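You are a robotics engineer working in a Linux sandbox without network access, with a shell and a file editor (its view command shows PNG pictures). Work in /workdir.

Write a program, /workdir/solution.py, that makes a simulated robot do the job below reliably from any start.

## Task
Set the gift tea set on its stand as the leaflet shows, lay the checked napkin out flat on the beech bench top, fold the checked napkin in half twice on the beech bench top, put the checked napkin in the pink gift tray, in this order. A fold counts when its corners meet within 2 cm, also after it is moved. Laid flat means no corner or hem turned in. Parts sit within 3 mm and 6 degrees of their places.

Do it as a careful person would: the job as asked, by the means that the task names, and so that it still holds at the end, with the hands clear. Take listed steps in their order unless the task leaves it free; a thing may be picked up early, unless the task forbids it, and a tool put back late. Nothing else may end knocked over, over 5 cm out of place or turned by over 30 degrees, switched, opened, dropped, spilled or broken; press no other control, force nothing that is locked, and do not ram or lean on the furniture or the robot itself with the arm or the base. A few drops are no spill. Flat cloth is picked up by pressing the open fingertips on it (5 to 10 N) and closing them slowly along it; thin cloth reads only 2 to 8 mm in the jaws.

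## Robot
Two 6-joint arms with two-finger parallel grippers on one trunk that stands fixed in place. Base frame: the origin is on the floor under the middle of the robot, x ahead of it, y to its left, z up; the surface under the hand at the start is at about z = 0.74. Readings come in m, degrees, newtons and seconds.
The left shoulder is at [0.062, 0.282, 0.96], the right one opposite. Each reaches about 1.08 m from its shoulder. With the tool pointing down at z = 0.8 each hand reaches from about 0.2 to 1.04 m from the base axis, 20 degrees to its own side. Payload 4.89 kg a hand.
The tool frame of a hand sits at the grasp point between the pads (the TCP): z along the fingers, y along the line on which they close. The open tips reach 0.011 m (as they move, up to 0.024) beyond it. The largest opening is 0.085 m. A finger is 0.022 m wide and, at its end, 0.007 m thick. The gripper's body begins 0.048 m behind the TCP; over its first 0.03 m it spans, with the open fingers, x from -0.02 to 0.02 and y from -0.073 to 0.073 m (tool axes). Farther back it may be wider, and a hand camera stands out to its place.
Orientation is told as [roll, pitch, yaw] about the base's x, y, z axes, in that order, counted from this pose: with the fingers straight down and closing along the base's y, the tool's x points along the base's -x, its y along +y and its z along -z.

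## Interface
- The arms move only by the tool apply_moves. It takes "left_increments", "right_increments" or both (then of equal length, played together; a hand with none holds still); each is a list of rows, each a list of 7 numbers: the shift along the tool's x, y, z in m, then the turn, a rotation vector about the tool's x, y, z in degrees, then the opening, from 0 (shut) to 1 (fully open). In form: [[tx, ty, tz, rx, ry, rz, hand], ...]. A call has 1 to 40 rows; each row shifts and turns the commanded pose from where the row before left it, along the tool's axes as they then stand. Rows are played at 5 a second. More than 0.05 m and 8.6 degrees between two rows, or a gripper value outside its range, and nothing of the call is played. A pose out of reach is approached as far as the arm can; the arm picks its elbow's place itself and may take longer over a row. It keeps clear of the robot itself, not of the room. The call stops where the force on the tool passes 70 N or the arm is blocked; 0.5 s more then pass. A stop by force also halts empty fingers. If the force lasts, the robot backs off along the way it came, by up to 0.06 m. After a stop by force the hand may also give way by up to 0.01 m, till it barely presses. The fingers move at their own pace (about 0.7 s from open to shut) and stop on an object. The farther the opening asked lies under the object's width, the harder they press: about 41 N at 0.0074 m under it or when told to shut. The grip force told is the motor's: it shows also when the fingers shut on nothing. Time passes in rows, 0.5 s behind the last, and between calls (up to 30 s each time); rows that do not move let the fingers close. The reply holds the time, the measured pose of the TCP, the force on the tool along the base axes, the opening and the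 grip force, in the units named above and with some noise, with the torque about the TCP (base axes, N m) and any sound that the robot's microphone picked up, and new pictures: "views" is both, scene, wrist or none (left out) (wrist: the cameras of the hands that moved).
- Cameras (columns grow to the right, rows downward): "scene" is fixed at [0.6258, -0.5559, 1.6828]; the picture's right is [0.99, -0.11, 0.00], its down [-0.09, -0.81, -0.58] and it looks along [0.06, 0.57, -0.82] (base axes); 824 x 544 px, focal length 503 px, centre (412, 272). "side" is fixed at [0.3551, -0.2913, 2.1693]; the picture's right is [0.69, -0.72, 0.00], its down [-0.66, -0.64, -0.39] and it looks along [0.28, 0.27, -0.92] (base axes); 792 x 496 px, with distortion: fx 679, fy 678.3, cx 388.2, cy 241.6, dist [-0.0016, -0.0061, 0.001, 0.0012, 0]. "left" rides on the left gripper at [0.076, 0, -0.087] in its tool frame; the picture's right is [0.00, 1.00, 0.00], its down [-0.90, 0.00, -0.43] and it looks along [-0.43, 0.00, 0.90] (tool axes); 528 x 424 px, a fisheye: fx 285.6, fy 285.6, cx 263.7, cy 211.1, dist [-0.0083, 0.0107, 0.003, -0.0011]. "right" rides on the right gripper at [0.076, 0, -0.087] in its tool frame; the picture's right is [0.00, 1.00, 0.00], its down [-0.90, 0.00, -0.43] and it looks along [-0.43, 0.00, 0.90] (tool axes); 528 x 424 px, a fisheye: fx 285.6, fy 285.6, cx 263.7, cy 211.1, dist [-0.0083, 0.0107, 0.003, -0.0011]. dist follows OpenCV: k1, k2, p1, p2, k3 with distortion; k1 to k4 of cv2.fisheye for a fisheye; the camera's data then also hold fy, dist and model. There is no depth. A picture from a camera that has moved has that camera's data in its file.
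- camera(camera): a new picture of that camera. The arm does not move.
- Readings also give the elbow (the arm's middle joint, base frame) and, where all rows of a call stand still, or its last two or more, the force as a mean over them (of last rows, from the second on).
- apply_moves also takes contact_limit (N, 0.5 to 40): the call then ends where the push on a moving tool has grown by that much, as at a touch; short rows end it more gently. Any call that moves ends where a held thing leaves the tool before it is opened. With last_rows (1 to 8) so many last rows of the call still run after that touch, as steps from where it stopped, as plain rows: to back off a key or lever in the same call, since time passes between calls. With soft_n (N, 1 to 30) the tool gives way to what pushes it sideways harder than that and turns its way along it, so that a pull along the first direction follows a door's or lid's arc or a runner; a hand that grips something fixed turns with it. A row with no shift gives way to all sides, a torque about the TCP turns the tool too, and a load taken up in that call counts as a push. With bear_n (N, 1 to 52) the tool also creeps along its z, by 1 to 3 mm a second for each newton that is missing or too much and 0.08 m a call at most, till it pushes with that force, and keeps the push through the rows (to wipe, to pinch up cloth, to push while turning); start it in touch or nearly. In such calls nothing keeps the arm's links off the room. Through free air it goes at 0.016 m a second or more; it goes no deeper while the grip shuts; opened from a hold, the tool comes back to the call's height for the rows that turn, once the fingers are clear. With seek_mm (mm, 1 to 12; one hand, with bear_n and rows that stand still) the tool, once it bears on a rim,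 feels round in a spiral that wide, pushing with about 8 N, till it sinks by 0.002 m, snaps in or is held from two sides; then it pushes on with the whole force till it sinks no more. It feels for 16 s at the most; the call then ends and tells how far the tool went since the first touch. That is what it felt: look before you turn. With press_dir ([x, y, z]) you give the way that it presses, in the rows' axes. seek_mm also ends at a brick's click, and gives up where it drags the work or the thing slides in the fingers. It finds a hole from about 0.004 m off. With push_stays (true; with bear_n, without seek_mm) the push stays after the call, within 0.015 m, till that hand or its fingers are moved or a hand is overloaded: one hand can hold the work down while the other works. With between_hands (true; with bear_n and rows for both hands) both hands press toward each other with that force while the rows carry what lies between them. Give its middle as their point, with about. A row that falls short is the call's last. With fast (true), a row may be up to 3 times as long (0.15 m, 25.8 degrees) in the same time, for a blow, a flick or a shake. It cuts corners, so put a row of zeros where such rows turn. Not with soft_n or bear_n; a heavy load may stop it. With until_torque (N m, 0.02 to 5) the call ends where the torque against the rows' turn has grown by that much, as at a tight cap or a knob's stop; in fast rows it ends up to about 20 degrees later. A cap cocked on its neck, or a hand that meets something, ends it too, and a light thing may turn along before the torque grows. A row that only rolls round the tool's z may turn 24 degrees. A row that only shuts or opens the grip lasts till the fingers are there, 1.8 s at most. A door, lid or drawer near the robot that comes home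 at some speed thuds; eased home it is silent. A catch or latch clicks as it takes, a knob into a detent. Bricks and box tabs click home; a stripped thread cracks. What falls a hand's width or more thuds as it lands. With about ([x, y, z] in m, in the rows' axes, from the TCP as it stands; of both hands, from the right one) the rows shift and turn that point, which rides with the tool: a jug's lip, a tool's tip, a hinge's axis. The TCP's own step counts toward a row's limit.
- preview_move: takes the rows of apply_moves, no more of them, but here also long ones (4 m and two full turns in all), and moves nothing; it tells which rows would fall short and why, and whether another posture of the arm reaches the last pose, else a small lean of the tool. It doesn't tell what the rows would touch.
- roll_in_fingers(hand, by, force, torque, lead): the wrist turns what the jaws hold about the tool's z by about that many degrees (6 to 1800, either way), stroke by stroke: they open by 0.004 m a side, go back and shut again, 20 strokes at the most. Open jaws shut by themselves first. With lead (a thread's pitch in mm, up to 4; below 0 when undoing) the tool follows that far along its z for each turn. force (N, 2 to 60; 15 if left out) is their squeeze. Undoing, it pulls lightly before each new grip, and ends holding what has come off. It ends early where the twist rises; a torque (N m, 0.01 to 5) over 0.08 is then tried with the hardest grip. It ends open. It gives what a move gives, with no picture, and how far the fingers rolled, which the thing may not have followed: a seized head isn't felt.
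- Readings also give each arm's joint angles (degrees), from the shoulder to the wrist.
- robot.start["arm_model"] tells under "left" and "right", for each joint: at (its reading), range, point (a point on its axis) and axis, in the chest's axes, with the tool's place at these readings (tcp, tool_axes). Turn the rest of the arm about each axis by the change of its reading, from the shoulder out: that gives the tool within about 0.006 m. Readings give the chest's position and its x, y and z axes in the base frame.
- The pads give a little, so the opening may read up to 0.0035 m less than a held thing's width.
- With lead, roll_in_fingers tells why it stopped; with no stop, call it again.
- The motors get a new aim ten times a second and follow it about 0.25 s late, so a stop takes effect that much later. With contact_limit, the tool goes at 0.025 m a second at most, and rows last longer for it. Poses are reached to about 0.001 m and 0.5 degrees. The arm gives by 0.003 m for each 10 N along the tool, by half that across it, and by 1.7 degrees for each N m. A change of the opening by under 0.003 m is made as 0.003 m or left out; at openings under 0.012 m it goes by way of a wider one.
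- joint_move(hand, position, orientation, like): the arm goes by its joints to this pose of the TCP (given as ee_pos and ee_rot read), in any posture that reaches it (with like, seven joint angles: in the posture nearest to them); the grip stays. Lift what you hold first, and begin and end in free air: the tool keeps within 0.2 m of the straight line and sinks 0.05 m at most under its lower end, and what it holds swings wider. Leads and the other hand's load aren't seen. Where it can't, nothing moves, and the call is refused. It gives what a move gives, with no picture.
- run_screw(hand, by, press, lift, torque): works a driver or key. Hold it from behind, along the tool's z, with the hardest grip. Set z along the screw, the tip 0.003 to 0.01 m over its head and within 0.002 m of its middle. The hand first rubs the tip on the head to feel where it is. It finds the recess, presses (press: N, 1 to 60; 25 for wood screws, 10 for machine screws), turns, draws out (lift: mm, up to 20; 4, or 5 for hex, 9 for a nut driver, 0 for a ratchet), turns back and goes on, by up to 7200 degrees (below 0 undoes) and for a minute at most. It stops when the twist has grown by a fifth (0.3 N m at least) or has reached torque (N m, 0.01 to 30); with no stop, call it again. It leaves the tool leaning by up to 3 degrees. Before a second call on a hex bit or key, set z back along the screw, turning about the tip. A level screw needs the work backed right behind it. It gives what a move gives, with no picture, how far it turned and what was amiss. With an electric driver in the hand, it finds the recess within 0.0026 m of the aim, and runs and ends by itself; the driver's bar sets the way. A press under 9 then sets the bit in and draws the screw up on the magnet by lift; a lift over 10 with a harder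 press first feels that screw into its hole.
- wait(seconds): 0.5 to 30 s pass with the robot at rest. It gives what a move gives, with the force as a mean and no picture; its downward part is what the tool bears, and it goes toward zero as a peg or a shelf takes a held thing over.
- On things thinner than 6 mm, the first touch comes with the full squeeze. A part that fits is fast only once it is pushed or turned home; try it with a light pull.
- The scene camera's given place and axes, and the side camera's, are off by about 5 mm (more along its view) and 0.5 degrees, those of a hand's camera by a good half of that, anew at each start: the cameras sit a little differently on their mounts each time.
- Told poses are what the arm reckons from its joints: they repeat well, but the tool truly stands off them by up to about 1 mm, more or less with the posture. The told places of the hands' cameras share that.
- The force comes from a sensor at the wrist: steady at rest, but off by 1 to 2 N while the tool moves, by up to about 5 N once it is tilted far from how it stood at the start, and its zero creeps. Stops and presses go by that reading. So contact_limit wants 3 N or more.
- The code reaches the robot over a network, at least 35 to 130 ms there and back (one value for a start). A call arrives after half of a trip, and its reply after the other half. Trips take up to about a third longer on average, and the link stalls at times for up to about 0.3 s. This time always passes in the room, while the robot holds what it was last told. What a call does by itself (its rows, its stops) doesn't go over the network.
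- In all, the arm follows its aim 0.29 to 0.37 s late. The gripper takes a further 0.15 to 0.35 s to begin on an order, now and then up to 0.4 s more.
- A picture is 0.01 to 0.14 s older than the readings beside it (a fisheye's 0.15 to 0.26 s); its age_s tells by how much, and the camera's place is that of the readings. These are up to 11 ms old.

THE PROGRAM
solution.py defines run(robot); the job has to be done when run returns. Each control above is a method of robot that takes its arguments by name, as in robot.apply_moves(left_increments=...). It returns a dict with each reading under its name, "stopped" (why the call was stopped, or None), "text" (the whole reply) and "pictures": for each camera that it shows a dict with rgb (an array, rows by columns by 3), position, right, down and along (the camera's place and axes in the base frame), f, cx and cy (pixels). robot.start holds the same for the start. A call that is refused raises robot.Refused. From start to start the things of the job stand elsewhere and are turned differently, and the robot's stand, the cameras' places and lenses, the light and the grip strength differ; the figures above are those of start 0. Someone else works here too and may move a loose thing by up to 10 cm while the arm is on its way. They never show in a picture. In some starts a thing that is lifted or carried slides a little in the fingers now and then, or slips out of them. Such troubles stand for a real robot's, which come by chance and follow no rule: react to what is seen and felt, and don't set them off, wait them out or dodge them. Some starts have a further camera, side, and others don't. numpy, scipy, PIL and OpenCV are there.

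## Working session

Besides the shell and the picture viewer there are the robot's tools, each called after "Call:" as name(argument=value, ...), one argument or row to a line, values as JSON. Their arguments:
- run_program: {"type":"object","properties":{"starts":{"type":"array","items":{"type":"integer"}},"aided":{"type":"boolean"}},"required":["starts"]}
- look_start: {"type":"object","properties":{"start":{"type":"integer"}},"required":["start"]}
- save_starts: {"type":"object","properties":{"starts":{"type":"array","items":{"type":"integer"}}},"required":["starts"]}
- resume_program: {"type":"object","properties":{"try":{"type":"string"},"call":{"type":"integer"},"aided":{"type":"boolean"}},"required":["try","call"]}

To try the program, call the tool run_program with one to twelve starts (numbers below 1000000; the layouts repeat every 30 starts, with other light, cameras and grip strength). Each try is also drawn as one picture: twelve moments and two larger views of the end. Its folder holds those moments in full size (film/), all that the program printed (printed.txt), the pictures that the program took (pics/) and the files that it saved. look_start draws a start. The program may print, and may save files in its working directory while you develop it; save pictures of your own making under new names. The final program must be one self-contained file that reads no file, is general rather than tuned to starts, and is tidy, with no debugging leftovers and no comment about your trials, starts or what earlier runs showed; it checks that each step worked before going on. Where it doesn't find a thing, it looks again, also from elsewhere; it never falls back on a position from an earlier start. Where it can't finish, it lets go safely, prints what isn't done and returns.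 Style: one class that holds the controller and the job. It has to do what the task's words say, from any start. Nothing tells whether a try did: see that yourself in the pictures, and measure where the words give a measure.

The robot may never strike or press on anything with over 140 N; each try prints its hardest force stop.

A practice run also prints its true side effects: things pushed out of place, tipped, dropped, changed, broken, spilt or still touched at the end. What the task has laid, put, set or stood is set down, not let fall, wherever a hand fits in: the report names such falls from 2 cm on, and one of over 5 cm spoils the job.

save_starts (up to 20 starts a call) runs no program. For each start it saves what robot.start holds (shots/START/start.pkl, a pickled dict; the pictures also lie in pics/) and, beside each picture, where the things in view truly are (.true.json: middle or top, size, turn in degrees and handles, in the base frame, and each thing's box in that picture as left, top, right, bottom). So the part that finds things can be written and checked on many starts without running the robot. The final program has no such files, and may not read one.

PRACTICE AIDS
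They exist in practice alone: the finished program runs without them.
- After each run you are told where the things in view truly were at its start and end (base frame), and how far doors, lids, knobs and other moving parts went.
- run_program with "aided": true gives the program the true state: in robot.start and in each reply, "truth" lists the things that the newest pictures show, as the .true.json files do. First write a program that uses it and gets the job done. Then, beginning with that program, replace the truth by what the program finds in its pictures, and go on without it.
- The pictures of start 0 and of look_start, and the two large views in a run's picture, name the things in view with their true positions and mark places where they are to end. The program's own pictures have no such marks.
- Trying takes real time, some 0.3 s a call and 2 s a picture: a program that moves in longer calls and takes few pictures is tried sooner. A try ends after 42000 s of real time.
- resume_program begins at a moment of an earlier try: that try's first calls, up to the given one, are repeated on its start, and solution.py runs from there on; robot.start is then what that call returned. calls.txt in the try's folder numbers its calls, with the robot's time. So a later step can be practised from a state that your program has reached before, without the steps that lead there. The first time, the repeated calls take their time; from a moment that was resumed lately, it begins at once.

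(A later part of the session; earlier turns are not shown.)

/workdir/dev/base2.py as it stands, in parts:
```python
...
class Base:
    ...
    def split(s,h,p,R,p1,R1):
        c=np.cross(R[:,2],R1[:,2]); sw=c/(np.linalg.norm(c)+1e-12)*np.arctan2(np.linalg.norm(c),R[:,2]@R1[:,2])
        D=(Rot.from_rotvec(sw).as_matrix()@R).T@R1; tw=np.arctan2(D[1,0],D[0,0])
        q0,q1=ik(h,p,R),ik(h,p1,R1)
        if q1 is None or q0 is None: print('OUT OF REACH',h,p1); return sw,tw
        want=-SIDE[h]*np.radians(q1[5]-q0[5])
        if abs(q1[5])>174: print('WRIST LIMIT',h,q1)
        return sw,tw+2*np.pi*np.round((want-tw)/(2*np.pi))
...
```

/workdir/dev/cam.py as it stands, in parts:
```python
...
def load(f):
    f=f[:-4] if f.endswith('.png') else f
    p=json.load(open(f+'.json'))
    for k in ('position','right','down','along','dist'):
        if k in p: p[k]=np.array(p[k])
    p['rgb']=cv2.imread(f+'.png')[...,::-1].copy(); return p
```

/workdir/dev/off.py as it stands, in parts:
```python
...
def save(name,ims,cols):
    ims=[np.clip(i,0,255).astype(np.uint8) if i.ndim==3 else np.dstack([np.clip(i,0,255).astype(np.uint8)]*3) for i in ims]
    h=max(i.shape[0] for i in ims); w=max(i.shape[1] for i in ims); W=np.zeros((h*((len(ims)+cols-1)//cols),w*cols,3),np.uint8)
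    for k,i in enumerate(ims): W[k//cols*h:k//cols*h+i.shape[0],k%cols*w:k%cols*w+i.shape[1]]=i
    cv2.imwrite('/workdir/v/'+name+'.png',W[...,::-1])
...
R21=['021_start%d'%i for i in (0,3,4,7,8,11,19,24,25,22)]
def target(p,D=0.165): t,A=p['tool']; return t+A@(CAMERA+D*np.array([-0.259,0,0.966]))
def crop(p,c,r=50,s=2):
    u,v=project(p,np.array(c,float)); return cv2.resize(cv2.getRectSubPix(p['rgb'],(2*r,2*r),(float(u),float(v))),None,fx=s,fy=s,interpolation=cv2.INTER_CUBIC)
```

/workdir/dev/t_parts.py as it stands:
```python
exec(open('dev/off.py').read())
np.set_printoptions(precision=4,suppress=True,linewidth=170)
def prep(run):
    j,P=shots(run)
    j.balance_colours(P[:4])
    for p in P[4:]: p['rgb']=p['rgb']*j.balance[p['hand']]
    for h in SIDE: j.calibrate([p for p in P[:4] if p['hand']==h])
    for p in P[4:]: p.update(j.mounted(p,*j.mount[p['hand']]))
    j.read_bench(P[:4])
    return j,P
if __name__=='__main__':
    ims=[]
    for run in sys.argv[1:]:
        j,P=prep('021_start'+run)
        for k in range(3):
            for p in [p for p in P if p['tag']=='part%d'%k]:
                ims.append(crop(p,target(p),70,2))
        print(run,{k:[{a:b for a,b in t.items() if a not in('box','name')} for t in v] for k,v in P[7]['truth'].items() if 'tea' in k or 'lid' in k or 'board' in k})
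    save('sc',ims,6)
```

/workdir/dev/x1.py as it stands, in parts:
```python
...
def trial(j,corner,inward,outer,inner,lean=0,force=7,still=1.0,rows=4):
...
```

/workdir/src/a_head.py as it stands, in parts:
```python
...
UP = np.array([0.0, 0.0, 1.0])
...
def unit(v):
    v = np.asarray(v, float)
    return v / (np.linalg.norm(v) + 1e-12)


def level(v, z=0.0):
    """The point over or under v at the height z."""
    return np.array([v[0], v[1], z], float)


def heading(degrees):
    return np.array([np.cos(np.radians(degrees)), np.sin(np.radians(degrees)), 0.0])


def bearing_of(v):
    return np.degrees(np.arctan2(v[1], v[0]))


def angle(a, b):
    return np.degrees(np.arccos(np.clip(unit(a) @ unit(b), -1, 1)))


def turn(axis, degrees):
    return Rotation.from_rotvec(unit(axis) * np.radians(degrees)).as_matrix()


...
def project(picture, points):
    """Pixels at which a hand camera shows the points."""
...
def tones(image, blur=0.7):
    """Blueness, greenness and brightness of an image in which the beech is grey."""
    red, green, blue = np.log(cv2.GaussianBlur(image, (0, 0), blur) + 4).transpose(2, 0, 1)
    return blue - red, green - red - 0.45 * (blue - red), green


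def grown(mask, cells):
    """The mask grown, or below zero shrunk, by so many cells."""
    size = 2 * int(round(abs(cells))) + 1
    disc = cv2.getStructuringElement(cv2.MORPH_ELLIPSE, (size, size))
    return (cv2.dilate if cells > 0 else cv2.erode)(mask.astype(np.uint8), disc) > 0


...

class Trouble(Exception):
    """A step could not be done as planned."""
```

View /workdir/v/sc.png

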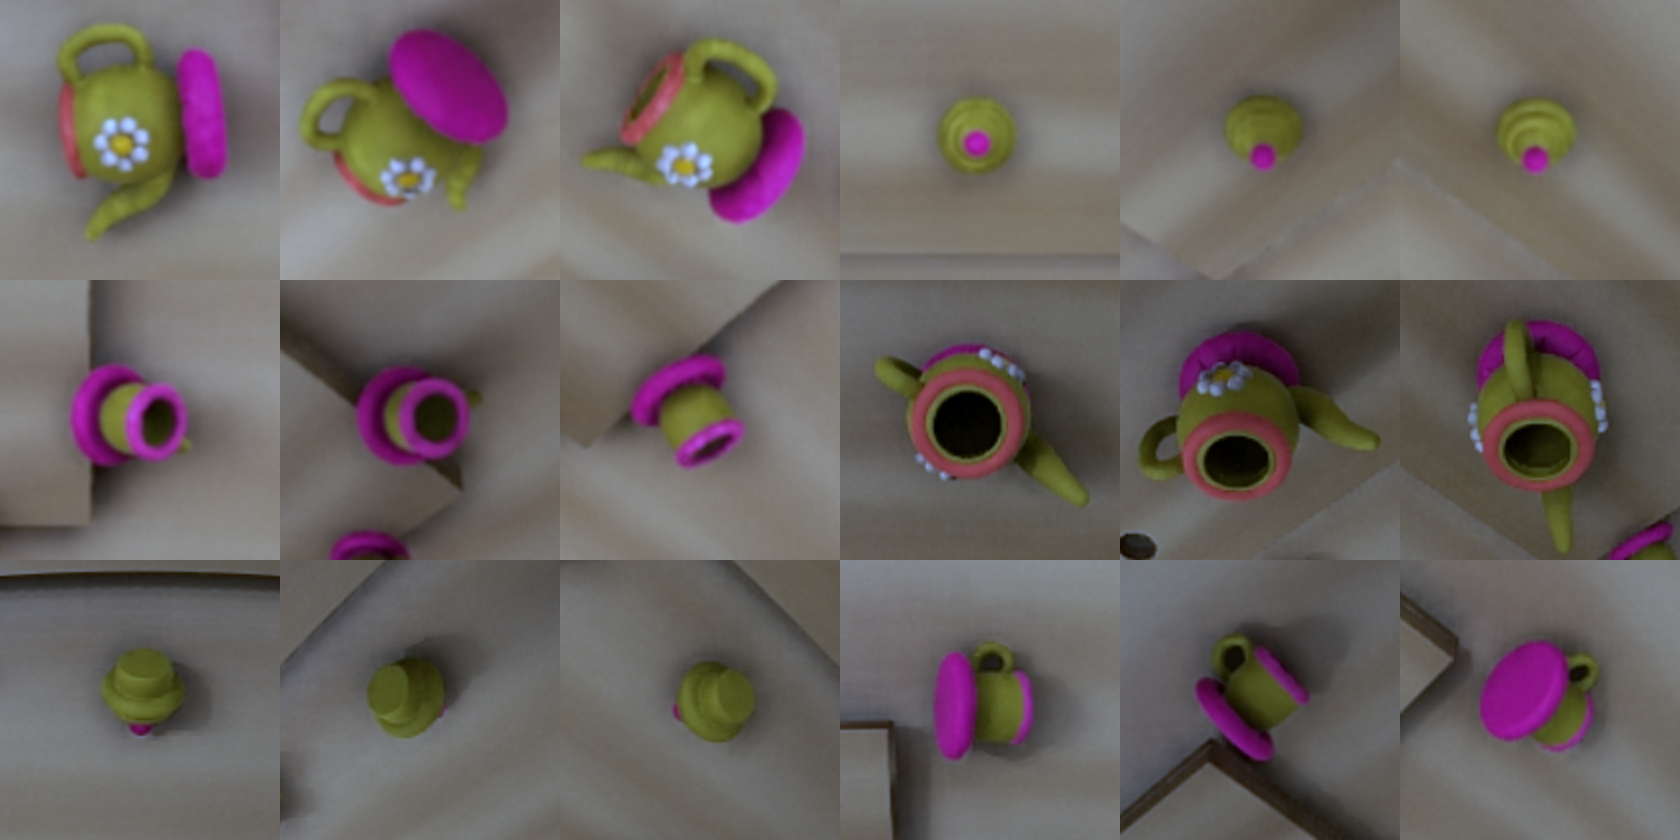

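```bash
cd /workdir && ls start0/pics shots/0/pics; python3 - <<'EOF'
import json
print(json.load(open('shots/0/pics/000_scene.true.json')).keys())
import cv2
a=cv2.imread('start0/pics/000_scene.png'); print(a.shape)
b=cv2.imread('start0/pics/000_left.png'); print(b.shape)
c=cv2.imread('start0/pics/000_side.png'); print(c.shape)
EOF
ls v | head -50
```

```text
shots/0/pics:
000_left.json
000_left.png
000_left.true.json
000_right.json
000_right.png
000_right.true.json
000_scene.json
000_scene.png
000_scene.true.json
000_side.json
000_side.png
000_side.true.json

start0/pics:
000_left.json
000_left.png
000_right.json
000_right.png
000_scene.json
000_scene.png
000_side.json
000_side.png
dict_keys(['time_s', 'things'])
(544, 824, 3)
(424, 528, 3)
(496, 792, 3)
a.png
b.png
cal.pkl
cal.png
mask.png
peek.png
sc.png
sc0.png
sc1.png
sc2.png
seq.png
seq0.png
seq19.png
seq25.png
tips.png
views.pkl
```

View /workdir/start0/pics/000_left.png

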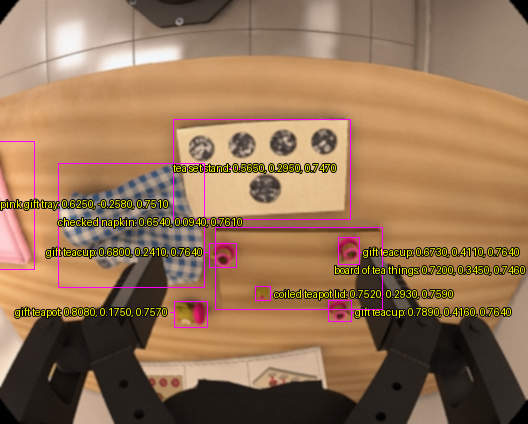

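```bash
cd /workdir && cat > /tmp/lf.py <<'EOF'
exec(open('dev/t_parts.py').read().split("if __name__")[0])
import os
print(os.listdir('runs/003_start6'), os.listdir('runs/003_start6/pics')[:30])
ims=[]
for run in ('0','3'):
    j,P=prep('021_start'+run)
    foot,back,half=j.leaflet
    side=np.cross(UP,back)
    up=0.59*back+0.81*UP
    s,t=np.meshgrid(np.arange(0.23,-0.23,-0.0005),np.arange(0.33,-0.01,-0.0005))
    X=foot+s[...,None]*side+t[...,None]*up
    for p in P[2:3]:
        u,v=project(p,X).astype(np.float32).transpose(2,0,1)
        ims.append(cv2.remap(p['rgb'],u,v,cv2.INTER_CUBIC))
save('sc',ims,2)
EOF
python3 /tmp/lf.py
```

```text
['pics'] ['000_scene.png', '000_left.json', '000_left.png', '000_scene.json', '000_right.png', '000_side.json', '000_right.json', '000_side.png']
```

View /workdir/v/sc.png

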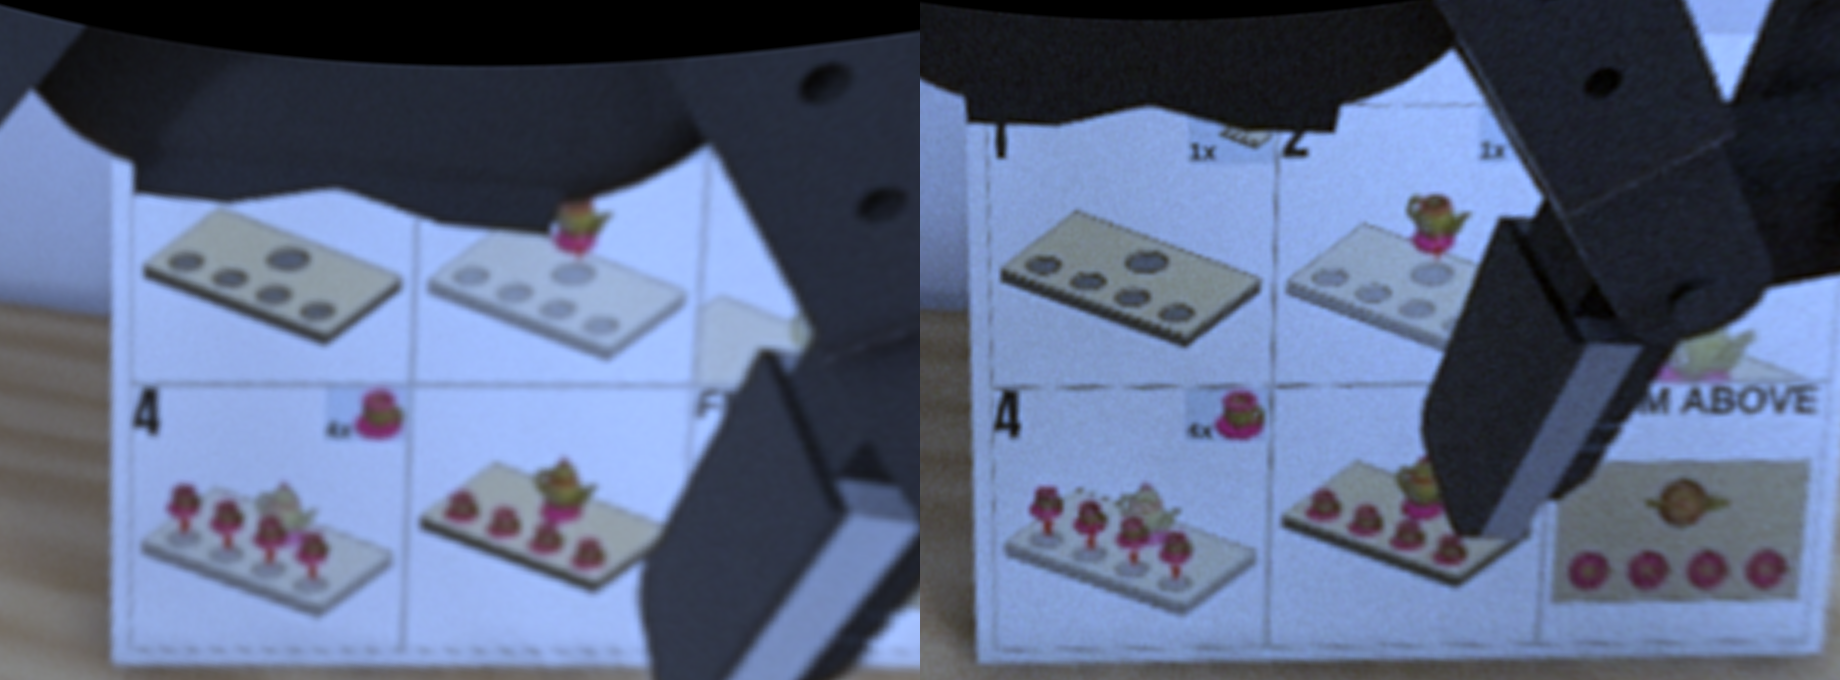

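```bash
cd /workdir && cat > dev/t_col.py <<'EOF'
exec(open('dev/t_parts.py').read().split("if __name__")[0])
import os
D={}
for run in R21:
    j,P=prep(run); D[run]=({k:v for k,v in j.__dict__.items() if k!='robot'},P)
pickle.dump(D,open('/tmp/D21.pkl','wb'))
EOF
python3 dev/t_col.py; cat > /tmp/c2.py <<'EOF'
exec(open('dev/off.py').read())
D=pickle.load(open('/tmp/D21.pkl','rb'))
ims=[]
for run,(j,P) in D.items():
    H=np.zeros((300,300))
    for p in P[4:]:
        c=crop(p,target(p),60,1); b,g,_=tones(c,0.5)
        H+=np.histogram2d(g.ravel(),b.ravel(),300,[[-2,1.5],[-2.2,1.3]])[0]
    im=np.log1p(H)[::-1]*60; im[128,:]=80; im[:,188]=80
    cv2.putText(im,run[9:],(5,20),0,0.6,255)
    ims.append(im)
save('sc',ims,5)
EOF
python3 /tmp/c2.py
```

```text
(no output)
```

View /workdir/v/sc.png

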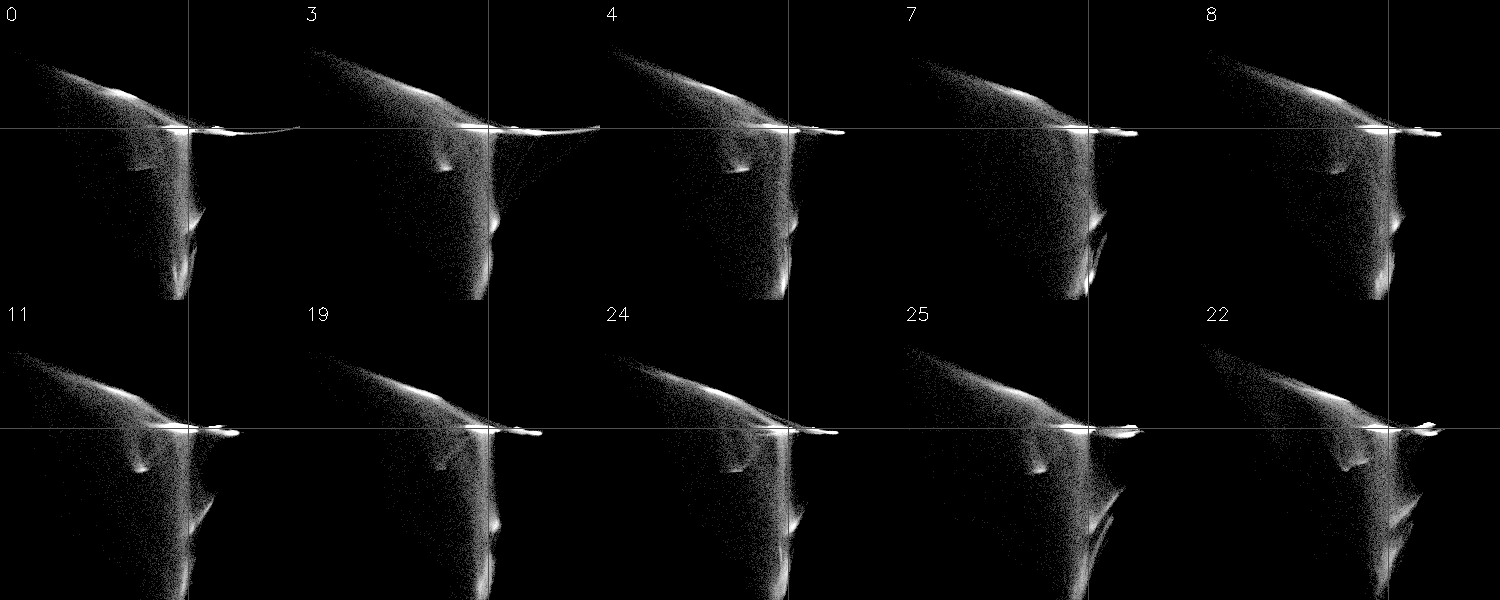

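```bash
cd /workdir && cat > src/a_model.py <<'EOF'
# Shapes of the parts in mm, from the foot up, x toward the pot's spout and the cup's handle. A "round" is the hull of
# rings of balls (ring radius, z, ball radius); a "tube" runs through balls (x, z, ball radius).
GREY, MAGENTA, ORANGE, OLIVE, DARK = (125, 125, 125), (150, 22, 140), (165, 72, 85), (105, 102, 28), (24, 22, 5)
SHAPES = {
    "pot": [("round", MAGENTA, [(13.5, 5, 5)]),
            ("round", OLIVE, [(6, 14, 3), (5, 24, 11), (5, 30, 11), (11, 41, 2)]),
            ("tube", OLIVE, [(13, 18, 3.5), (21, 22, 4), (29, 31, 3), (37, 38, 2)]),
            ("tube", OLIVE, [(-15, 22, 2.5), (-24, 23, 2.5), (-27, 32, 2.5), (-25, 43, 2.5), (-19, 44.5, 2.5), (-13, 41, 2.5)]),
            ("round", ORANGE, [(12, 44, 2.6)]),
            ("round", DARK, [(9.7, 45.5, 0.3)])],
    "lid": [("round", OLIVE, [(6.5, 1, 1), (6.5, 7, 1)]),
            ("round", OLIVE, [(9.5, 9.5, 2), (3, 17, 2)]),
            ("round", MAGENTA, [(0.2, 22.5, 3.3)])],
    "cup": [("round", MAGENTA, [(11.5, 3.5, 3.5)]),
            ("round", OLIVE, [(8, 8, 1), (8.5, 19, 1)]),
            ("tube", OLIVE, [(9, 10.5, 1.4), (14, 10, 1.4), (16.6, 14, 1.4), (14, 18, 1.4), (9, 18, 1.4)]),
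            ("round", MAGENTA, [(9, 21, 2)]),
            ("round", DARK, [(6.7, 21.5, 0.3)])]}
CIRCLE = np.array([heading(a)[:2] for a in range(0, 360, 20)])


def pieces_of(shape):
    """The convex pieces of a shape, each a colour and its balls (x, y, z, radius) in m."""
    pieces = []
    for form, colour, rows in shape:
        if form == "round":
            pieces.append((colour, [(*(ring * way), z, r) for ring, z, r in rows for way in CIRCLE]))
        else:
            pieces += [(colour, [(x, 0, z, r) for x, z, r in pair]) for pair in zip(rows, rows[1:])]
    return [(colour, np.array(balls) / 1000) for colour, balls in pieces]


PIECES = {kind: pieces_of(shape) for kind, shape in SHAPES.items()}
MIDDLE = {"pot": 0.025 * UP, "lid": 0.011 * UP, "cup": 0.01 * UP}
RADIUS = {"pot": 0.042, "lid": 0.016, "cup": 0.02}


def middle_of(kind, pose):
    return pose[0] + pose[1] @ MIDDLE[kind]


def marks(image, blur):
    """+1 where an image shows olive, -1 where it shows magenta or orange, 0 elsewhere."""
    green = tones(image, blur)[1]
    return np.clip((green - 0.05) / 0.22, 0, 1) - np.clip((-green - 0.1) / 0.75, 0, 1)


def paint(canvas, view, kind, pose):
    """Draws a part on a canvas that spans the view."""
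    eye, scale = (view["eye"] - pose[0]) @ pose[1], len(canvas) / view["span"]
    for colour, balls in sorted(PIECES[kind], key=lambda piece: -abs(piece[1][-1, 2] - eye[2])):
        q = (balls[:, :3] - eye) @ (pose[1].T @ view["axes"])
        rim = (q[:, None, :2] + balls[:, None, 3:] * CIRCLE) / q[:, None, 2:] * scale + (len(canvas) - 1) / 2
        cv2.fillConvexPoly(canvas, cv2.convexHull((16 * rim.reshape(-1, 2)).astype(np.int32)), colour, shift=4)
    return canvas


def window(picture, centre, radius, cell, others=()):
    """What a picture shows round a point, as a plain camera aimed at it would see it."""
    along = unit(centre - picture["position"])
    right = unit(np.cross(picture["axes"][:, 1], along))
    axes, n = np.column_stack([right, np.cross(along, right), along]), int(2 * radius / cell)
    steps = (np.arange(n) - (n - 1) / 2) * cell
    u, v = project(picture, centre + steps[:, None] * right + steps[:, None, None] * axes[:, 1]).astype(np.float32).transpose(2, 0, 1)
    view = {"eye": picture["position"], "axes": axes, "span": n * cell / np.linalg.norm(centre - picture["position"]),
            "marks": marks(cv2.remap(picture["rgb"], u, v, cv2.INTER_LINEAR), 0.6),
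            "seen": cv2.remap(picture["seen"], u, v, cv2.INTER_NEAREST).astype(np.float32),
            "canvas": np.full((3 * n, 3 * n, 3), GREY, np.uint8)}
    for other in others:
        if angle(other[1][0] - view["eye"], along) < 45:
            paint(view["canvas"], view, *other)
    return view


def expected(view, *parts):
    canvas = view["canvas"].copy()
    for part in parts:
        paint(canvas, view, *part)
    return marks(cv2.resize(canvas, view["marks"].shape, interpolation=cv2.INTER_AREA).astype(np.float32), 1.1)


def misfit(views, kind, pose, blur=0.0):
    errors = [(expected(view, (kind, pose)) - view["marks"]) * view["seen"] for view in views]
    return np.concatenate([(cv2.GaussianBlur(error, (0, 0), blur) if blur else error).ravel() for error in errors])


def nudged(kind, pose, change):
    """The pose shifted (mm) and turned about the part's middle (steps of 3 degrees)."""
    axes = Rotation.from_rotvec(3 * np.array(change[3:]), degrees=True).as_matrix() @ pose[1]
    return middle_of(kind, pose) + np.array(change[:3]) / 1000 - axes @ MIDDLE[kind], axes


def refine(views, kind, pose, blur=0.7, rounds=8, freedom=np.eye(6)):
    """The nearby pose at which the part best explains the views, and the error that is left."""
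    errors, step = misfit(views, kind, pose, blur), 0.3 + 0.3 * blur
    for _ in range(rounds):
        slopes = np.column_stack([misfit(views, kind, nudged(kind, pose, step * way), blur)
                                  - misfit(views, kind, nudged(kind, pose, -step * way), blur) for way in freedom]) / (2 * step)
        change = -np.linalg.solve(slopes.T @ slopes + 0.3 * np.eye(len(freedom)), slopes.T @ errors) @ freedom
        trials = [nudged(kind, pose, share * change) for share in (0.5, 1, 2)]
        best, left = min(((trial, misfit(views, kind, trial, blur)) for trial in trials), key=lambda t: t[1] @ t[1])
        if left @ left > 0.998 * (errors @ errors):
            break
        pose, errors = best, left
    return pose, float(errors @ errors)


def search(views, kind, middle):
    """The best pose of a part whose middle is near that point, however it is turned."""
    trials = []
    for tilt, ways in ((0, 1), (35, 6), (65, 10), (95, 12), (125, 9), (155, 4), (180, 1)):
        for way, spin in itertools.product(np.arange(ways) * 360 / ways, range(0, 360, 360 if kind == "lid" else 60)):
            axes = turn(heading(way), tilt) @ turn(UP, spin)
            pose = (middle - axes @ MIDDLE[kind], axes)
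            trials.append((np.square(misfit(views, kind, pose, 2.0)).sum(), pose))
    starts = [pose for _, pose in sorted(trials, key=lambda trial: trial[0])[:4]]
    pose = min((refine(views, kind, start, 1.5, 6) for start in starts), key=lambda fit: fit[1])[0]
    spins = [(pose[0], pose[1] @ turn(UP, spin)) for spin in range(0, 360, 15)]
    return min(spins, key=lambda spun: np.square(misfit(views, kind, spun, 1.0)).sum())


EOF
python3 - <<'EOF'
import re
s=open('/workdir/src/a_head.py').read()
i=s.index('class Trouble')
open('/workdir/src/a_head.py','w').write(s[:i])
b=open('/workdir/src/b_motion.py').read()
open('/workdir/src/b_motion.py','w').write(s[i:]+b)
EOF
cat > dev/t_fit0.py <<'EOF'
exec(open('dev/off.py').read())
import time
D=pickle.load(open('/tmp/D21.pkl','rb'))
KIND=['pot','lid','cup','cup','cup','cup']; NAME={'pot':'gift teapot','lid':'coiled teapot lid','cup':'gift teacup'}
F=[]
for run,(j,P) in D.items():
    for k,kind in enumerate(KIND):
        pics=[p for p in P if p['tag']=='part%d'%k]
        if not pics: continue
        c=target(pics[0]); t=min(pics[0]['truth'][NAME[kind]],key=lambda t:np.linalg.norm(t['centre']-c))
        t0=time.time()
        V=[window(p,c,RADIUS[kind]+0.008,0.001) for p in pics]
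        pose=search(V,kind,c); t1=time.time()
        V=[window(p,middle_of(kind,pose),RADIUS[kind]+0.004,0.0005) for p in pics]
        pose,e=refine(V,kind,pose,1.5); pose,e=refine(V,kind,pose)
        print(run[9:],kind,len(pics),'e %.0f'%e,'tilt %.0f/%d'%(angle(pose[1][:,2],UP),t['tilt']),'yaw %.0f/%d'%(bearing_of(pose[1][:,0]),t['yaw']),'z %.1f'%(pose[0][2]*1000),'%.1f %.1f'%(t1-t0,time.time()-t1),flush=True)
        F.append(dict(run=run,k=k,kind=kind,pose=pose,t=t,V=V))
pickle.dump(F,open('/tmp/F.pkl','wb'))
EOF
OMP_NUM_THREADS=1 python3 dev/t_fit0.py
```

```text
0 pot 3 e 4973 tilt 98/93 yaw 7/9 z 758.8 1.2 0.4
0 lid 3 e 148 tilt 0/0 yaw -1/-90 z 744.0 0.3 0.1
0 cup 3 e 844 tilt 47/42 yaw 19/49 z 746.7 0.7 0.1
0 cup 3 e 763 tilt 3/0 yaw -33/-32 z 750.5 0.6 0.1
0 cup 3 e 1055 tilt 3/0 yaw -98/-102 z 750.8 0.6 0.1
0 cup 3 e 813 tilt 3/0 yaw 81/83 z 750.9 0.6 0.1
3 pot 3 e 5559 tilt 1/0 yaw 143/143 z 749.4 1.3 0.3
3 lid 3 e 303 tilt 53/55 yaw 15/-143 z 743.4 0.3 0.1
3 cup 3 e 1369 tilt 3/0 yaw -86/-90 z 751.3 0.7 0.1
3 cup 3 e 1337 tilt 3/0 yaw -86/-90 z 751.0 0.6 0.1
3 cup 3 e 1297 tilt 3/0 yaw -68/-71 z 751.0 0.6 0.1
3 cup 3 e 1280 tilt 43/40 yaw -139/-141 z 746.4 0.7 0.2
4 pot 3 e 4024 tilt 0/0 yaw 55/57 z 751.3 1.2 0.2
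4 lid 3 e 251 tilt 123/121 yaw 133/115 z 757.0 0.3 0.1
4 cup 3 e 854 tilt 104/106 yaw -179/-177 z 756.5 0.7 0.1
4 cup 3 e 1325 tilt 47/41 yaw 48/44 z 750.0 0.6 0.2
4 cup 3 e 1207 tilt 3/0 yaw -13/-12 z 753.7 0.6 0.1
4 cup 3 e 902 tilt 103/106 yaw 97/98 z 755.4 0.6 0.1
7 pot 3 e 1254 tilt 176/177 yaw -104/-101 z 782.3 1.2 0.3
7 lid 3 e 79 tilt 126/121 yaw 158/-32 z 754.2 0.3 0.1
7 cup 3 e 824 tilt 41/39 yaw 58/57 z 746.8 0.7 0.2
7 cup 3 e 742 tilt 3/0 yaw 131/132 z 751.0 0.6 0.1
7 cup 3 e 937 tilt 2/0 yaw -177/-177 z 751.1 0.7 0.1
7 cup 3 e 911 tilt 2/0 yaw -179/-179 z 750.7 0.7 0.1
8 pot 3 e 5531 tilt 94/93 yaw -4/-6 z 760.9 1.3 0.2
8 lid 3 e 182 tilt 1/0 yaw -4/-90 z 746.5 0.3 0.1
8 cup 3 e 1279 tilt 3/0 yaw 172/172 z 753.2 0.6 0.1
8 cup 3 e 682 tilt 105/106 yaw 4/6 z 756.0 0.6 0.1
8 cup 3 e 1054 tilt 3/0 yaw -87/-90 z 753.1 0.6 0.1
8 cup 3 e 977 tilt 3/0 yaw -10/-9 z 753.2 0.6 0.1
11 pot 3 e 3299 tilt 1/0 yaw 97/100 z 750.8 1.3 0.3
11 lid 3 e 163 tilt 0/0 yaw -15/-90 z 746.5 0.3 0.1
11 cup 3 e 840 tilt 54/48 yaw 66/45 z 749.8 0.6 0.2
11 cup 3 e 1473 tilt 2/0 yaw 176/176 z 752.8 0.6 0.1
11 cup 3 e 1354 tilt 3/0 yaw 144/143 z 752.6 0.6 0.1
11 cup 3 e 5158 tilt 103/0 yaw 151/176 z 739.4 0.7 0.4
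19 pot 3 e 4291 tilt 98/93 yaw 69/71 z 760.1 1.4 0.3
19 lid 3 e 99 tilt 0/0 yaw 3/-90 z 747.1 0.2 0.1
19 cup 3 e 1243 tilt 3/0 yaw -160/-160 z 753.9 0.6 0.1
19 cup 3 e 1023 tilt 3/0 yaw -0/-1 z 753.1 0.5 0.1
19 cup 3 e 1314 tilt 45/38 yaw -137/-141 z 749.0 0.6 0.1
19 cup 3 e 888 tilt 3/0 yaw -43/-44 z 753.5 0.6 0.1
24 pot 3 e 6506 tilt 95/93 yaw 8/4 z 760.2 1.3 0.3
24 lid 3 e 129 tilt 1/0 yaw 64/-90 z 745.2 0.3 0.1
24 cup 3 e 939 tilt 52/48 yaw 52/51 z 749.7 0.7 0.1
24 cup 3 e 1069 tilt 3/0 yaw 92/95 z 752.2 0.6 0.1
24 cup 3 e 1322 tilt 2/0 yaw 173/173 z 752.1 0.5 0.1
24 cup 3 e 994 tilt 3/0 yaw -20/-19 z 752.3 0.6 0.1
25 pot 3 e 3614 tilt 1/0 yaw -6/-6 z 749.3 1.2 0.3
25 lid 3 e 199 tilt 0/0 yaw 5/-90 z 745.0 0.3 0.1
25 cup 3 e 1127 tilt 54/50 yaw -37/-39 z 749.1 0.6 0.1
25 cup 3 e 1083 tilt 3/0 yaw -90/-90 z 751.5 0.6 0.1
25 cup 3 e 1187 tilt 4/0 yaw -90/-90 z 751.2 0.7 0.1
25 cup 3 e 956 tilt 38/37 yaw -64/-62 z 746.4 0.6 0.1
22 pot 3 e 4951 tilt 1/0 yaw -84/-86 z 750.2 1.3 0.3
22 lid 3 e 96 tilt 1/0 yaw -6/-86 z 745.6 0.3 0.1
22 cup 3 e 934 tilt 2/0 yaw -133/-134 z 752.3 0.7 0.1
22 cup 3 e 798 tilt 2/0 yaw 21/23 z 752.0 0.7 0.1
22 cup 3 e 881 tilt 3/0 yaw -71/-75 z 752.2 0.6 0.1
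22 cup 3 e 1140 tilt 109/106 yaw -72/-78 z 755.6 0.6 0.1
```

```bash
cd /workdir && cat > dev/t_fit1.py <<'EOF'
exec(open('dev/off.py').read())
F=pickle.load(open('/tmp/F.pkl','rb'))
ims=[]
for i in map(int,sys.argv[1:]):
    f=F[i]
    for v in f['V']:
        e=expected(v,(f['kind'],f['pose']))
        for m in (v['marks'],(e-v['marks'])*v['seen']): ims.append(cv2.resize(128+120*np.clip(m,-1,1),(250,250),interpolation=cv2.INTER_LINEAR))
save('sc',ims,6)
EOF
python3 dev/t_fit1.py 0 12 14 15 7
```

```text
(no output)
```

View /workdir/v/sc.png

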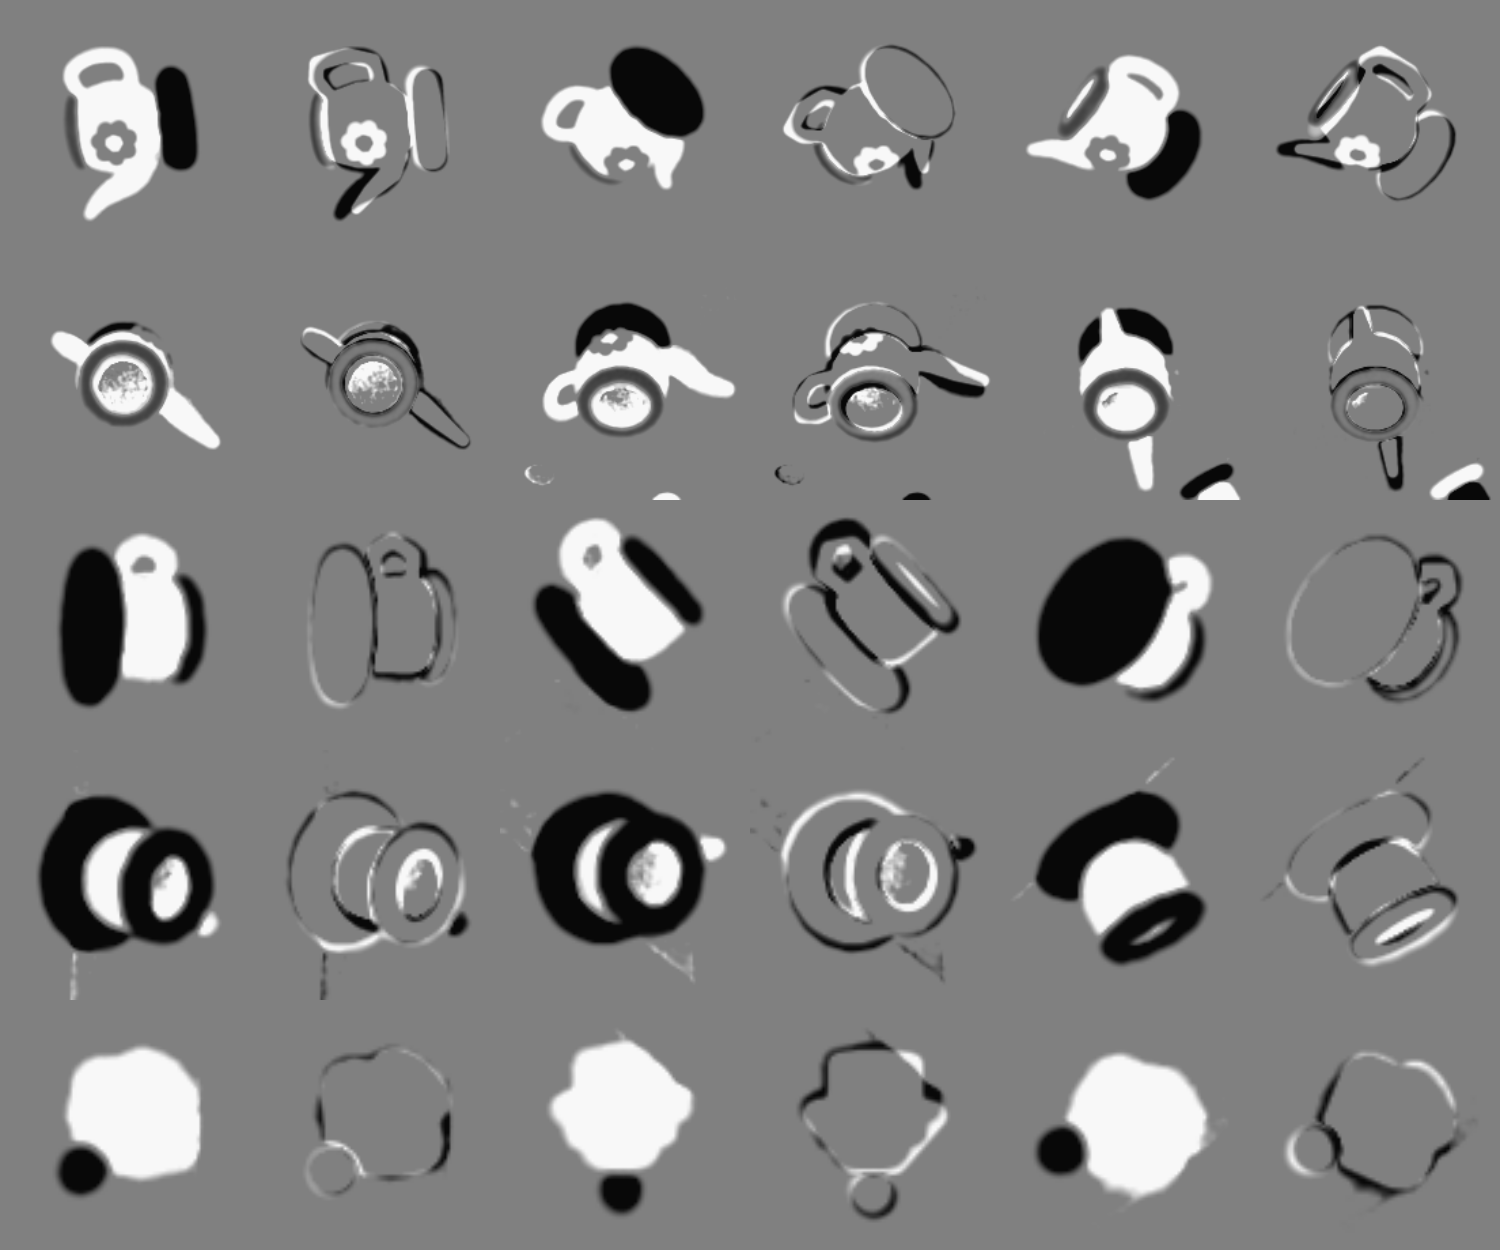

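```bash
cd /workdir && python3 - <<'EOF'
s=open('src/a_model.py').read()
i=s.index('CIRCLE =');j=s.index('PIECES =')
head='''# Shapes of the parts in mm, x toward the pot's spout and the cup's handle. Each is made of coloured chains of level
# rings (x, y, z, radius of the ring, radius of its wire); two neighbours in a chain span a convex piece.
GREY, MAGENTA, ORANGE, OLIVE, DARK = (125, 125, 125), (150, 22, 140), (165, 72, 85), (105, 102, 28), (24, 22, 5)
SHAPES = {
    "pot": [(MAGENTA, [(0, 0, 5, 13.5, 5)]),
            (OLIVE, [(0, 0, 22, 6, 10), (0, 0, 33, 7, 9)]),
            (OLIVE, [(13, 0, 18, 0, 3.5), (21, 0, 24, 0, 4), (28, 0, 34, 0, 3), (37, 0, 42, 0, 2)]),
            (OLIVE, [(-15, 0, 22, 0, 2.5), (-24, 0, 23, 0, 2.5), (-27, 0, 32, 0, 2.5), (-25, 0, 41, 0, 2.5), (-19, 0, 43.5, 0, 2.5), (-13, 0, 41, 0, 2.5)]),
            (ORANGE, [(0, 0, 44, 12, 2.6)]),
            (DARK, [(0, 0, 45.5, 9.7, 0)])],
    "lid": [(OLIVE, [(0, 0, 1, 6.5, 1), (0, 0, 7, 6.5, 1)]),
            (OLIVE, [(0, 0, 9.5, 9.5, 2), (0, 0, 17, 3, 2)]),
            (MAGENTA, [(0, 0, 22.5, 0, 3.3)])],
    "cup": [(MAGENTA, [(0, 0, 3.5, 11.5, 3.5)]),
            (OLIVE, [(0, 0, 8, 8, 1), (0, 0, 19, 8.5, 1)]),
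            (OLIVE, [(9, 0, 10.5, 0, 1.4), (14, 0, 10, 0, 1.4), (16.6, 0, 14, 0, 1.4), (14, 0, 18, 0, 1.4), (9, 0, 18, 0, 1.4)]),
            (MAGENTA, [(0, 0, 21, 9, 2)]),
            (DARK, [(0, 0, 21.5, 6.7, 0)])]}
CIRCLE = np.array([heading(a)[:2] for a in range(0, 360, 20)])


def pieces_of(shape):
    """The convex pieces of a shape, each a colour and its balls (x, y, z, radius) in m."""
    return [(colour, np.array([(x + ring * u, y + ring * v, z, wire) for x, y, z, ring, wire in rings[i:i + 2]
                               for u, v in CIRCLE[:None if ring else 1]]) / 1000)
            for colour, rings in shape for i in range(max(1, len(rings) - 1))]


'''
s=head+s[j:]
s=s.replace("-abs(piece[1][-1, 2] - eye[2])","-abs(piece[1][:, 2].mean() - eye[2])")
open('src/a_model.py','w').write(s)
EOF
cat > dev/t_shape.py <<'EOF'
exec(open('dev/off.py').read())
import copy
kind=sys.argv[1]; F=[f for f in pickle.load(open('/tmp/F.pkl','rb')) if f['kind']==kind and abs(angle(f['pose'][1][:,2],UP)-f['t']['tilt'])<12]
if kind=='cup': F=[f for i,f in enumerate(F) if f['t']['tilt'] or i%2]
S=[(c,np.array(r,float)) for c,r in SHAPES[kind]]
idx=[(a,b,c) for a,(col,r) in enumerate(S) for b in range(len(r)) for c in range(5) if not (c>=3 and r[b,c]==0) and not (kind=='lid' and c<2) and not (a==0 and c<2)]
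def setS(S): PIECES[kind]=pieces_of(S)
def shifted(v,s):
    return {**v,'eye':v['eye']+v['axes'][:,:2]@s/1000}
for f in F:
    f['s']=np.zeros((len(f['V']),2)); f['up']=f['t']['tilt']==0
    if f['up']: f['pose']=(level(f['pose'][0],0.753),turn(UP,f['t']['yaw']))
    for v in f['V']:
        e=expected(v,(kind,f['pose'])); v['seen']=v['seen']*grown(np.abs(e)>0.2,8)
        if kind=='pot':
            for sy in(-1,1):
                c=f['pose'][0]+f['pose'][1]@[0,sy*0.017,0.030]
                if (v['eye']-c)@f['pose'][1][:,1]*sy>-0.06:
                    q=(c-v['eye'])@v['axes']; n=len(e); uv=q[:2]/q[2]*n/v['span']+(n-1)/2
                    near=np.hypot(*(np.indices(e.shape)[::-1]-uv[:,None,None]))<17
                    v['seen']=v['seen']*~grown(near&(e>0.5)&(np.abs(v['marks'])<0.3),2)
            v['seen']=v['seen'].astype(np.float32)
def res(f,pose=None,s=None):
    return misfit([shifted(v,x) for v,x in zip(f['V'],f['s'] if s is None else s)],kind,pose or f['pose'],0.6)
h=0.3; S0=copy.deepcopy(S)
for it in range(int(sys.argv[2])):
    setS(S); R=[res(f) for f in F]; JS=[[] for f in F]
    for a,b,c in idx:
        out=[]
        for sg in(1,-1):
            T=copy.deepcopy(S); T[a][1][b,c]+=sg*h; setS(T); out.append([res(f) for f in F])
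        for J,p,m in zip(JS,*out): J.append((p-m)/(2*h))
    setS(S); H=np.eye(len(idx))*40; g=np.array([S[a][1][b,c]-S0[a][1][b,c] for a,b,c in idx])*5.; back=[]
    for f,J,r in zip(F,JS,R):
        J=np.array(J).T.astype(float); fr=np.eye(6)[:2] if f['up'] else np.eye(6)
        K=[(res(f,nudged(kind,f['pose'],h*w))-res(f,nudged(kind,f['pose'],-h*w)))/(2*h) for w in fr]
        ns=f['s'].size
        K+=[(res(f,s=f['s']+h*w.reshape(-1,2))-res(f,s=f['s']-h*w.reshape(-1,2)))/(2*h) for w in np.eye(ns)]
        K=np.array(K).T.astype(float); pr=np.r_[np.full(len(fr),0.5),np.full(ns,15.)]
        A=np.linalg.inv(K.T@K+np.diag(pr)); b0=K.T@r+np.r_[np.zeros(len(fr)),15*f['s'].ravel()]; B=K.T@J
        H+=J.T@J-B.T@A@B; g+=J.T@r-B.T@A@b0; back.append((A,b0,B,fr))
    d=np.clip(-np.linalg.solve(H,g),-1,1)
    for (a,b,c),x in zip(idx,d): S[a][1][b,c]+=x; S[a][1][b,3:]=np.where(S0[a][1][b,3:]>0,np.maximum(S[a][1][b,3:],0.4),0)
    for f,(A,b0,B,fr) in zip(F,back):
        o=-A@(b0+B@d); f['pose']=nudged(kind,f['pose'],o[:len(fr)]@fr); f['s']=f['s']+o[len(fr):].reshape(-1,2)
    print(it,np.mean([r@r for r in R]).round(1),np.abs(d).max().round(2),np.sqrt(np.mean([(f['s']**2).mean() for f in F])).round(2),flush=True)
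print([(f['t']['tilt'],round(angle(f['pose'][1][:,2],UP),1),f['t']['yaw'],round(bearing_of(f['pose'][1][:,0]),1)) for f in F if not f['up']])
for c,r in S: print(c,[tuple(float(x) for x in q) for q in r.round(1)])
pickle.dump(S,open(f'/tmp/S_{kind}.pkl','wb'))
EOF
export OMP_NUM_THREADS=1; (python3 dev/t_shape.py pot 12 > /tmp/pot.txt &  python3 dev/t_shape.py cup 10 > /tmp/cup.txt; python3 dev/t_shape.py lid 12 > /tmp/lid.txt; wait); tail -n 12 /tmp/pot.txt /tmp/cup.txt /tmp/lid.txt
```

```text
==> /tmp/pot.txt <==
7 684.5 0.18 0.56
8 681.9 0.15 0.55
9 680.4 0.14 0.55
10 676.5 0.16 0.54
11 680.5 0.06 0.54
[(93, np.float64(93.5), 9.0, np.float64(8.3)), (177, np.float64(176.6), -101.0, np.float64(-101.1)), (93, np.float64(92.7), -6.0, np.float64(-5.8)), (93, np.float64(93.1), 71.0, np.float64(70.1)), (93, np.float64(94.0), 4.0, np.float64(3.7))]
(150, 22, 140) [(0.0, 0.0, 6.0, 13.1, 5.6)]
(105, 102, 28) [(0.2, -0.0, 23.3, 3.5, 12.8), (0.1, 0.2, 31.5, 7.2, 9.5)]
(105, 102, 28) [(13.1, 0.2, 18.2, 0.0, 4.5), (21.2, 0.1, 24.6, 0.0, 5.3), (27.2, 0.0, 36.2, 0.0, 4.0), (34.9, 0.0, 43.6, 0.0, 2.3)]
(105, 102, 28) [(-16.0, 0.1, 19.5, 0.0, 2.6), (-24.4, -0.0, 21.7, 0.0, 2.3), (-26.4, -0.1, 30.6, 0.0, 2.6), (-23.8, 0.0, 39.1, 0.0, 2.6), (-19.6, 0.1, 41.2, 0.0, 2.7), (-14.0, 0.2, 39.0, 0.0, 2.6)]
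(165, 72, 85) [(0.2, 0.1, 41.7, 12.6, 1.8)]
(24, 22, 5) [(0.1, 0.1, 43.4, 10.4, 0.0)]

==> /tmp/cup.txt <==
4 281.5 0.18 0.47
5 278.1 0.21 0.47
6 275.7 0.15 0.47
7 274.3 0.12 0.47
8 273.6 0.14 0.47
9 272.9 0.14 0.47
[(42, np.float64(43.6), 49.0, np.float64(25.8)), (40, np.float64(40.4), -141.0, np.float64(-140.3)), (106, np.float64(106.2), -177.0, np.float64(-177.1)), (41, np.float64(42.8), 44.0, np.float64(44.4)), (106, np.float64(106.1), 98.0, np.float64(98.3)), (39, np.float64(39.1), 57.0, np.float64(57.9)), (106, np.float64(106.5), 6.0, np.float64(6.5)), (48, np.float64(50.5), 45.0, np.float64(61.6)), (38, np.float64(41.1), -141.0, np.float64(-139.4)), (48, np.float64(48.9), 51.0, np.float64(51.8)), (50, np.float64(50.4), -39.0, np.float64(-39.0)), (37, np.float64(36.2), -62.0, np.float64(-62.3)), (106, np.float64(106.9), -78.0, np.float64(-77.6))]
(150, 22, 140) [(0.0, 0.0, 2.0, 12.1, 3.0)]
(105, 102, 28) [(-0.1, 0.1, 8.3, 5.4, 3.9), (0.2, -0.0, 17.4, 9.2, 1.4)]
(105, 102, 28) [(9.2, -0.0, 9.1, 0.0, 2.0), (14.8, -0.0, 9.1, 0.0, 1.4), (17.5, -0.2, 13.6, 0.0, 1.8), (15.5, -0.2, 18.6, 0.0, 1.8), (9.0, 0.0, 18.2, 0.0, 1.9)]
(150, 22, 140) [(0.0, -0.1, 20.2, 9.0, 1.8)]
(24, 22, 5) [(0.1, -0.1, 21.0, 6.4, 0.0)]

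==> /tmp/lid.txt <==
4 397.8 0.75 0.75
5 218.3 0.68 0.78
6 120.3 0.63 0.77
7 77.9 0.47 0.72
8 70.0 0.32 0.69
9 63.8 0.24 0.66
10 58.7 0.21 0.63
11 57.8 0.19 0.62
[(55, np.float64(55.4), -143.0, np.float64(16.5)), (121, np.float64(124.4), 115.0, np.float64(139.6)), (121, np.float64(124.9), -32.0, np.float64(158.6))]
(105, 102, 28) [(0.0, 0.0, -1.8, 5.6, 2.5), (0.0, 0.0, 7.0, 6.5, 1.0)]
(105, 102, 28) [(0.0, 0.0, 4.6, 8.7, 2.8), (0.0, 0.0, 15.3, 3.0, 0.5)]
(150, 22, 140) [(0.0, 0.0, 17.3, 0.0, 3.6)]
```

```bash
cd /workdir && export OMP_NUM_THREADS=1; sed -i 's/level(f\[.pose.\]\[0\],0.753)/level(f["pose"][0],0.746 if kind=="lid" else 0.7525)/' dev/t_shape.py && python3 dev/t_shape.py lid 14 | tail -6; cat > /tmp/s2.py <<'EOF'
exec(open('dev/off.py').read())
D=pickle.load(open('/tmp/D21.pkl','rb'))
ims=[]
for run in ('021_start0','021_start24'):
    j,P=D[run]
    for p in [p for p in P if p['tag']=='stand'][:3]:
        ims.append(crop(p,j['stand'][0]+0.014*UP,140,2)*1.3)
for run,i in (('021_start4',0),('021_start7',1),('021_start3',2)):
    j,P=D[run]; p=[p for p in P if p['tag']=='part1'][i]; ims.append(crop(p,target(p),40,7)*1.4)
save('sc',ims,3)
EOF
python3 /tmp/s2.py
```

```text
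12 47.7 0.04 0.41
13 48.0 0.02 0.42
[(55, np.float64(56.7), -143.0, np.float64(19.7)), (121, np.float64(124.0), 115.0, np.float64(136.5)), (121, np.float64(124.4), -32.0, np.float64(161.5))]
(105, 102, 28) [(0.0, 0.0, 1.1, 6.0, 1.3), (0.0, 0.0, 6.9, 6.9, 1.4)]
(105, 102, 28) [(0.0, 0.0, 9.2, 8.7, 2.8), (0.0, 0.0, 17.0, 3.2, 2.4)]
(150, 22, 140) [(0.0, 0.0, 22.1, 0.0, 3.6)]
```

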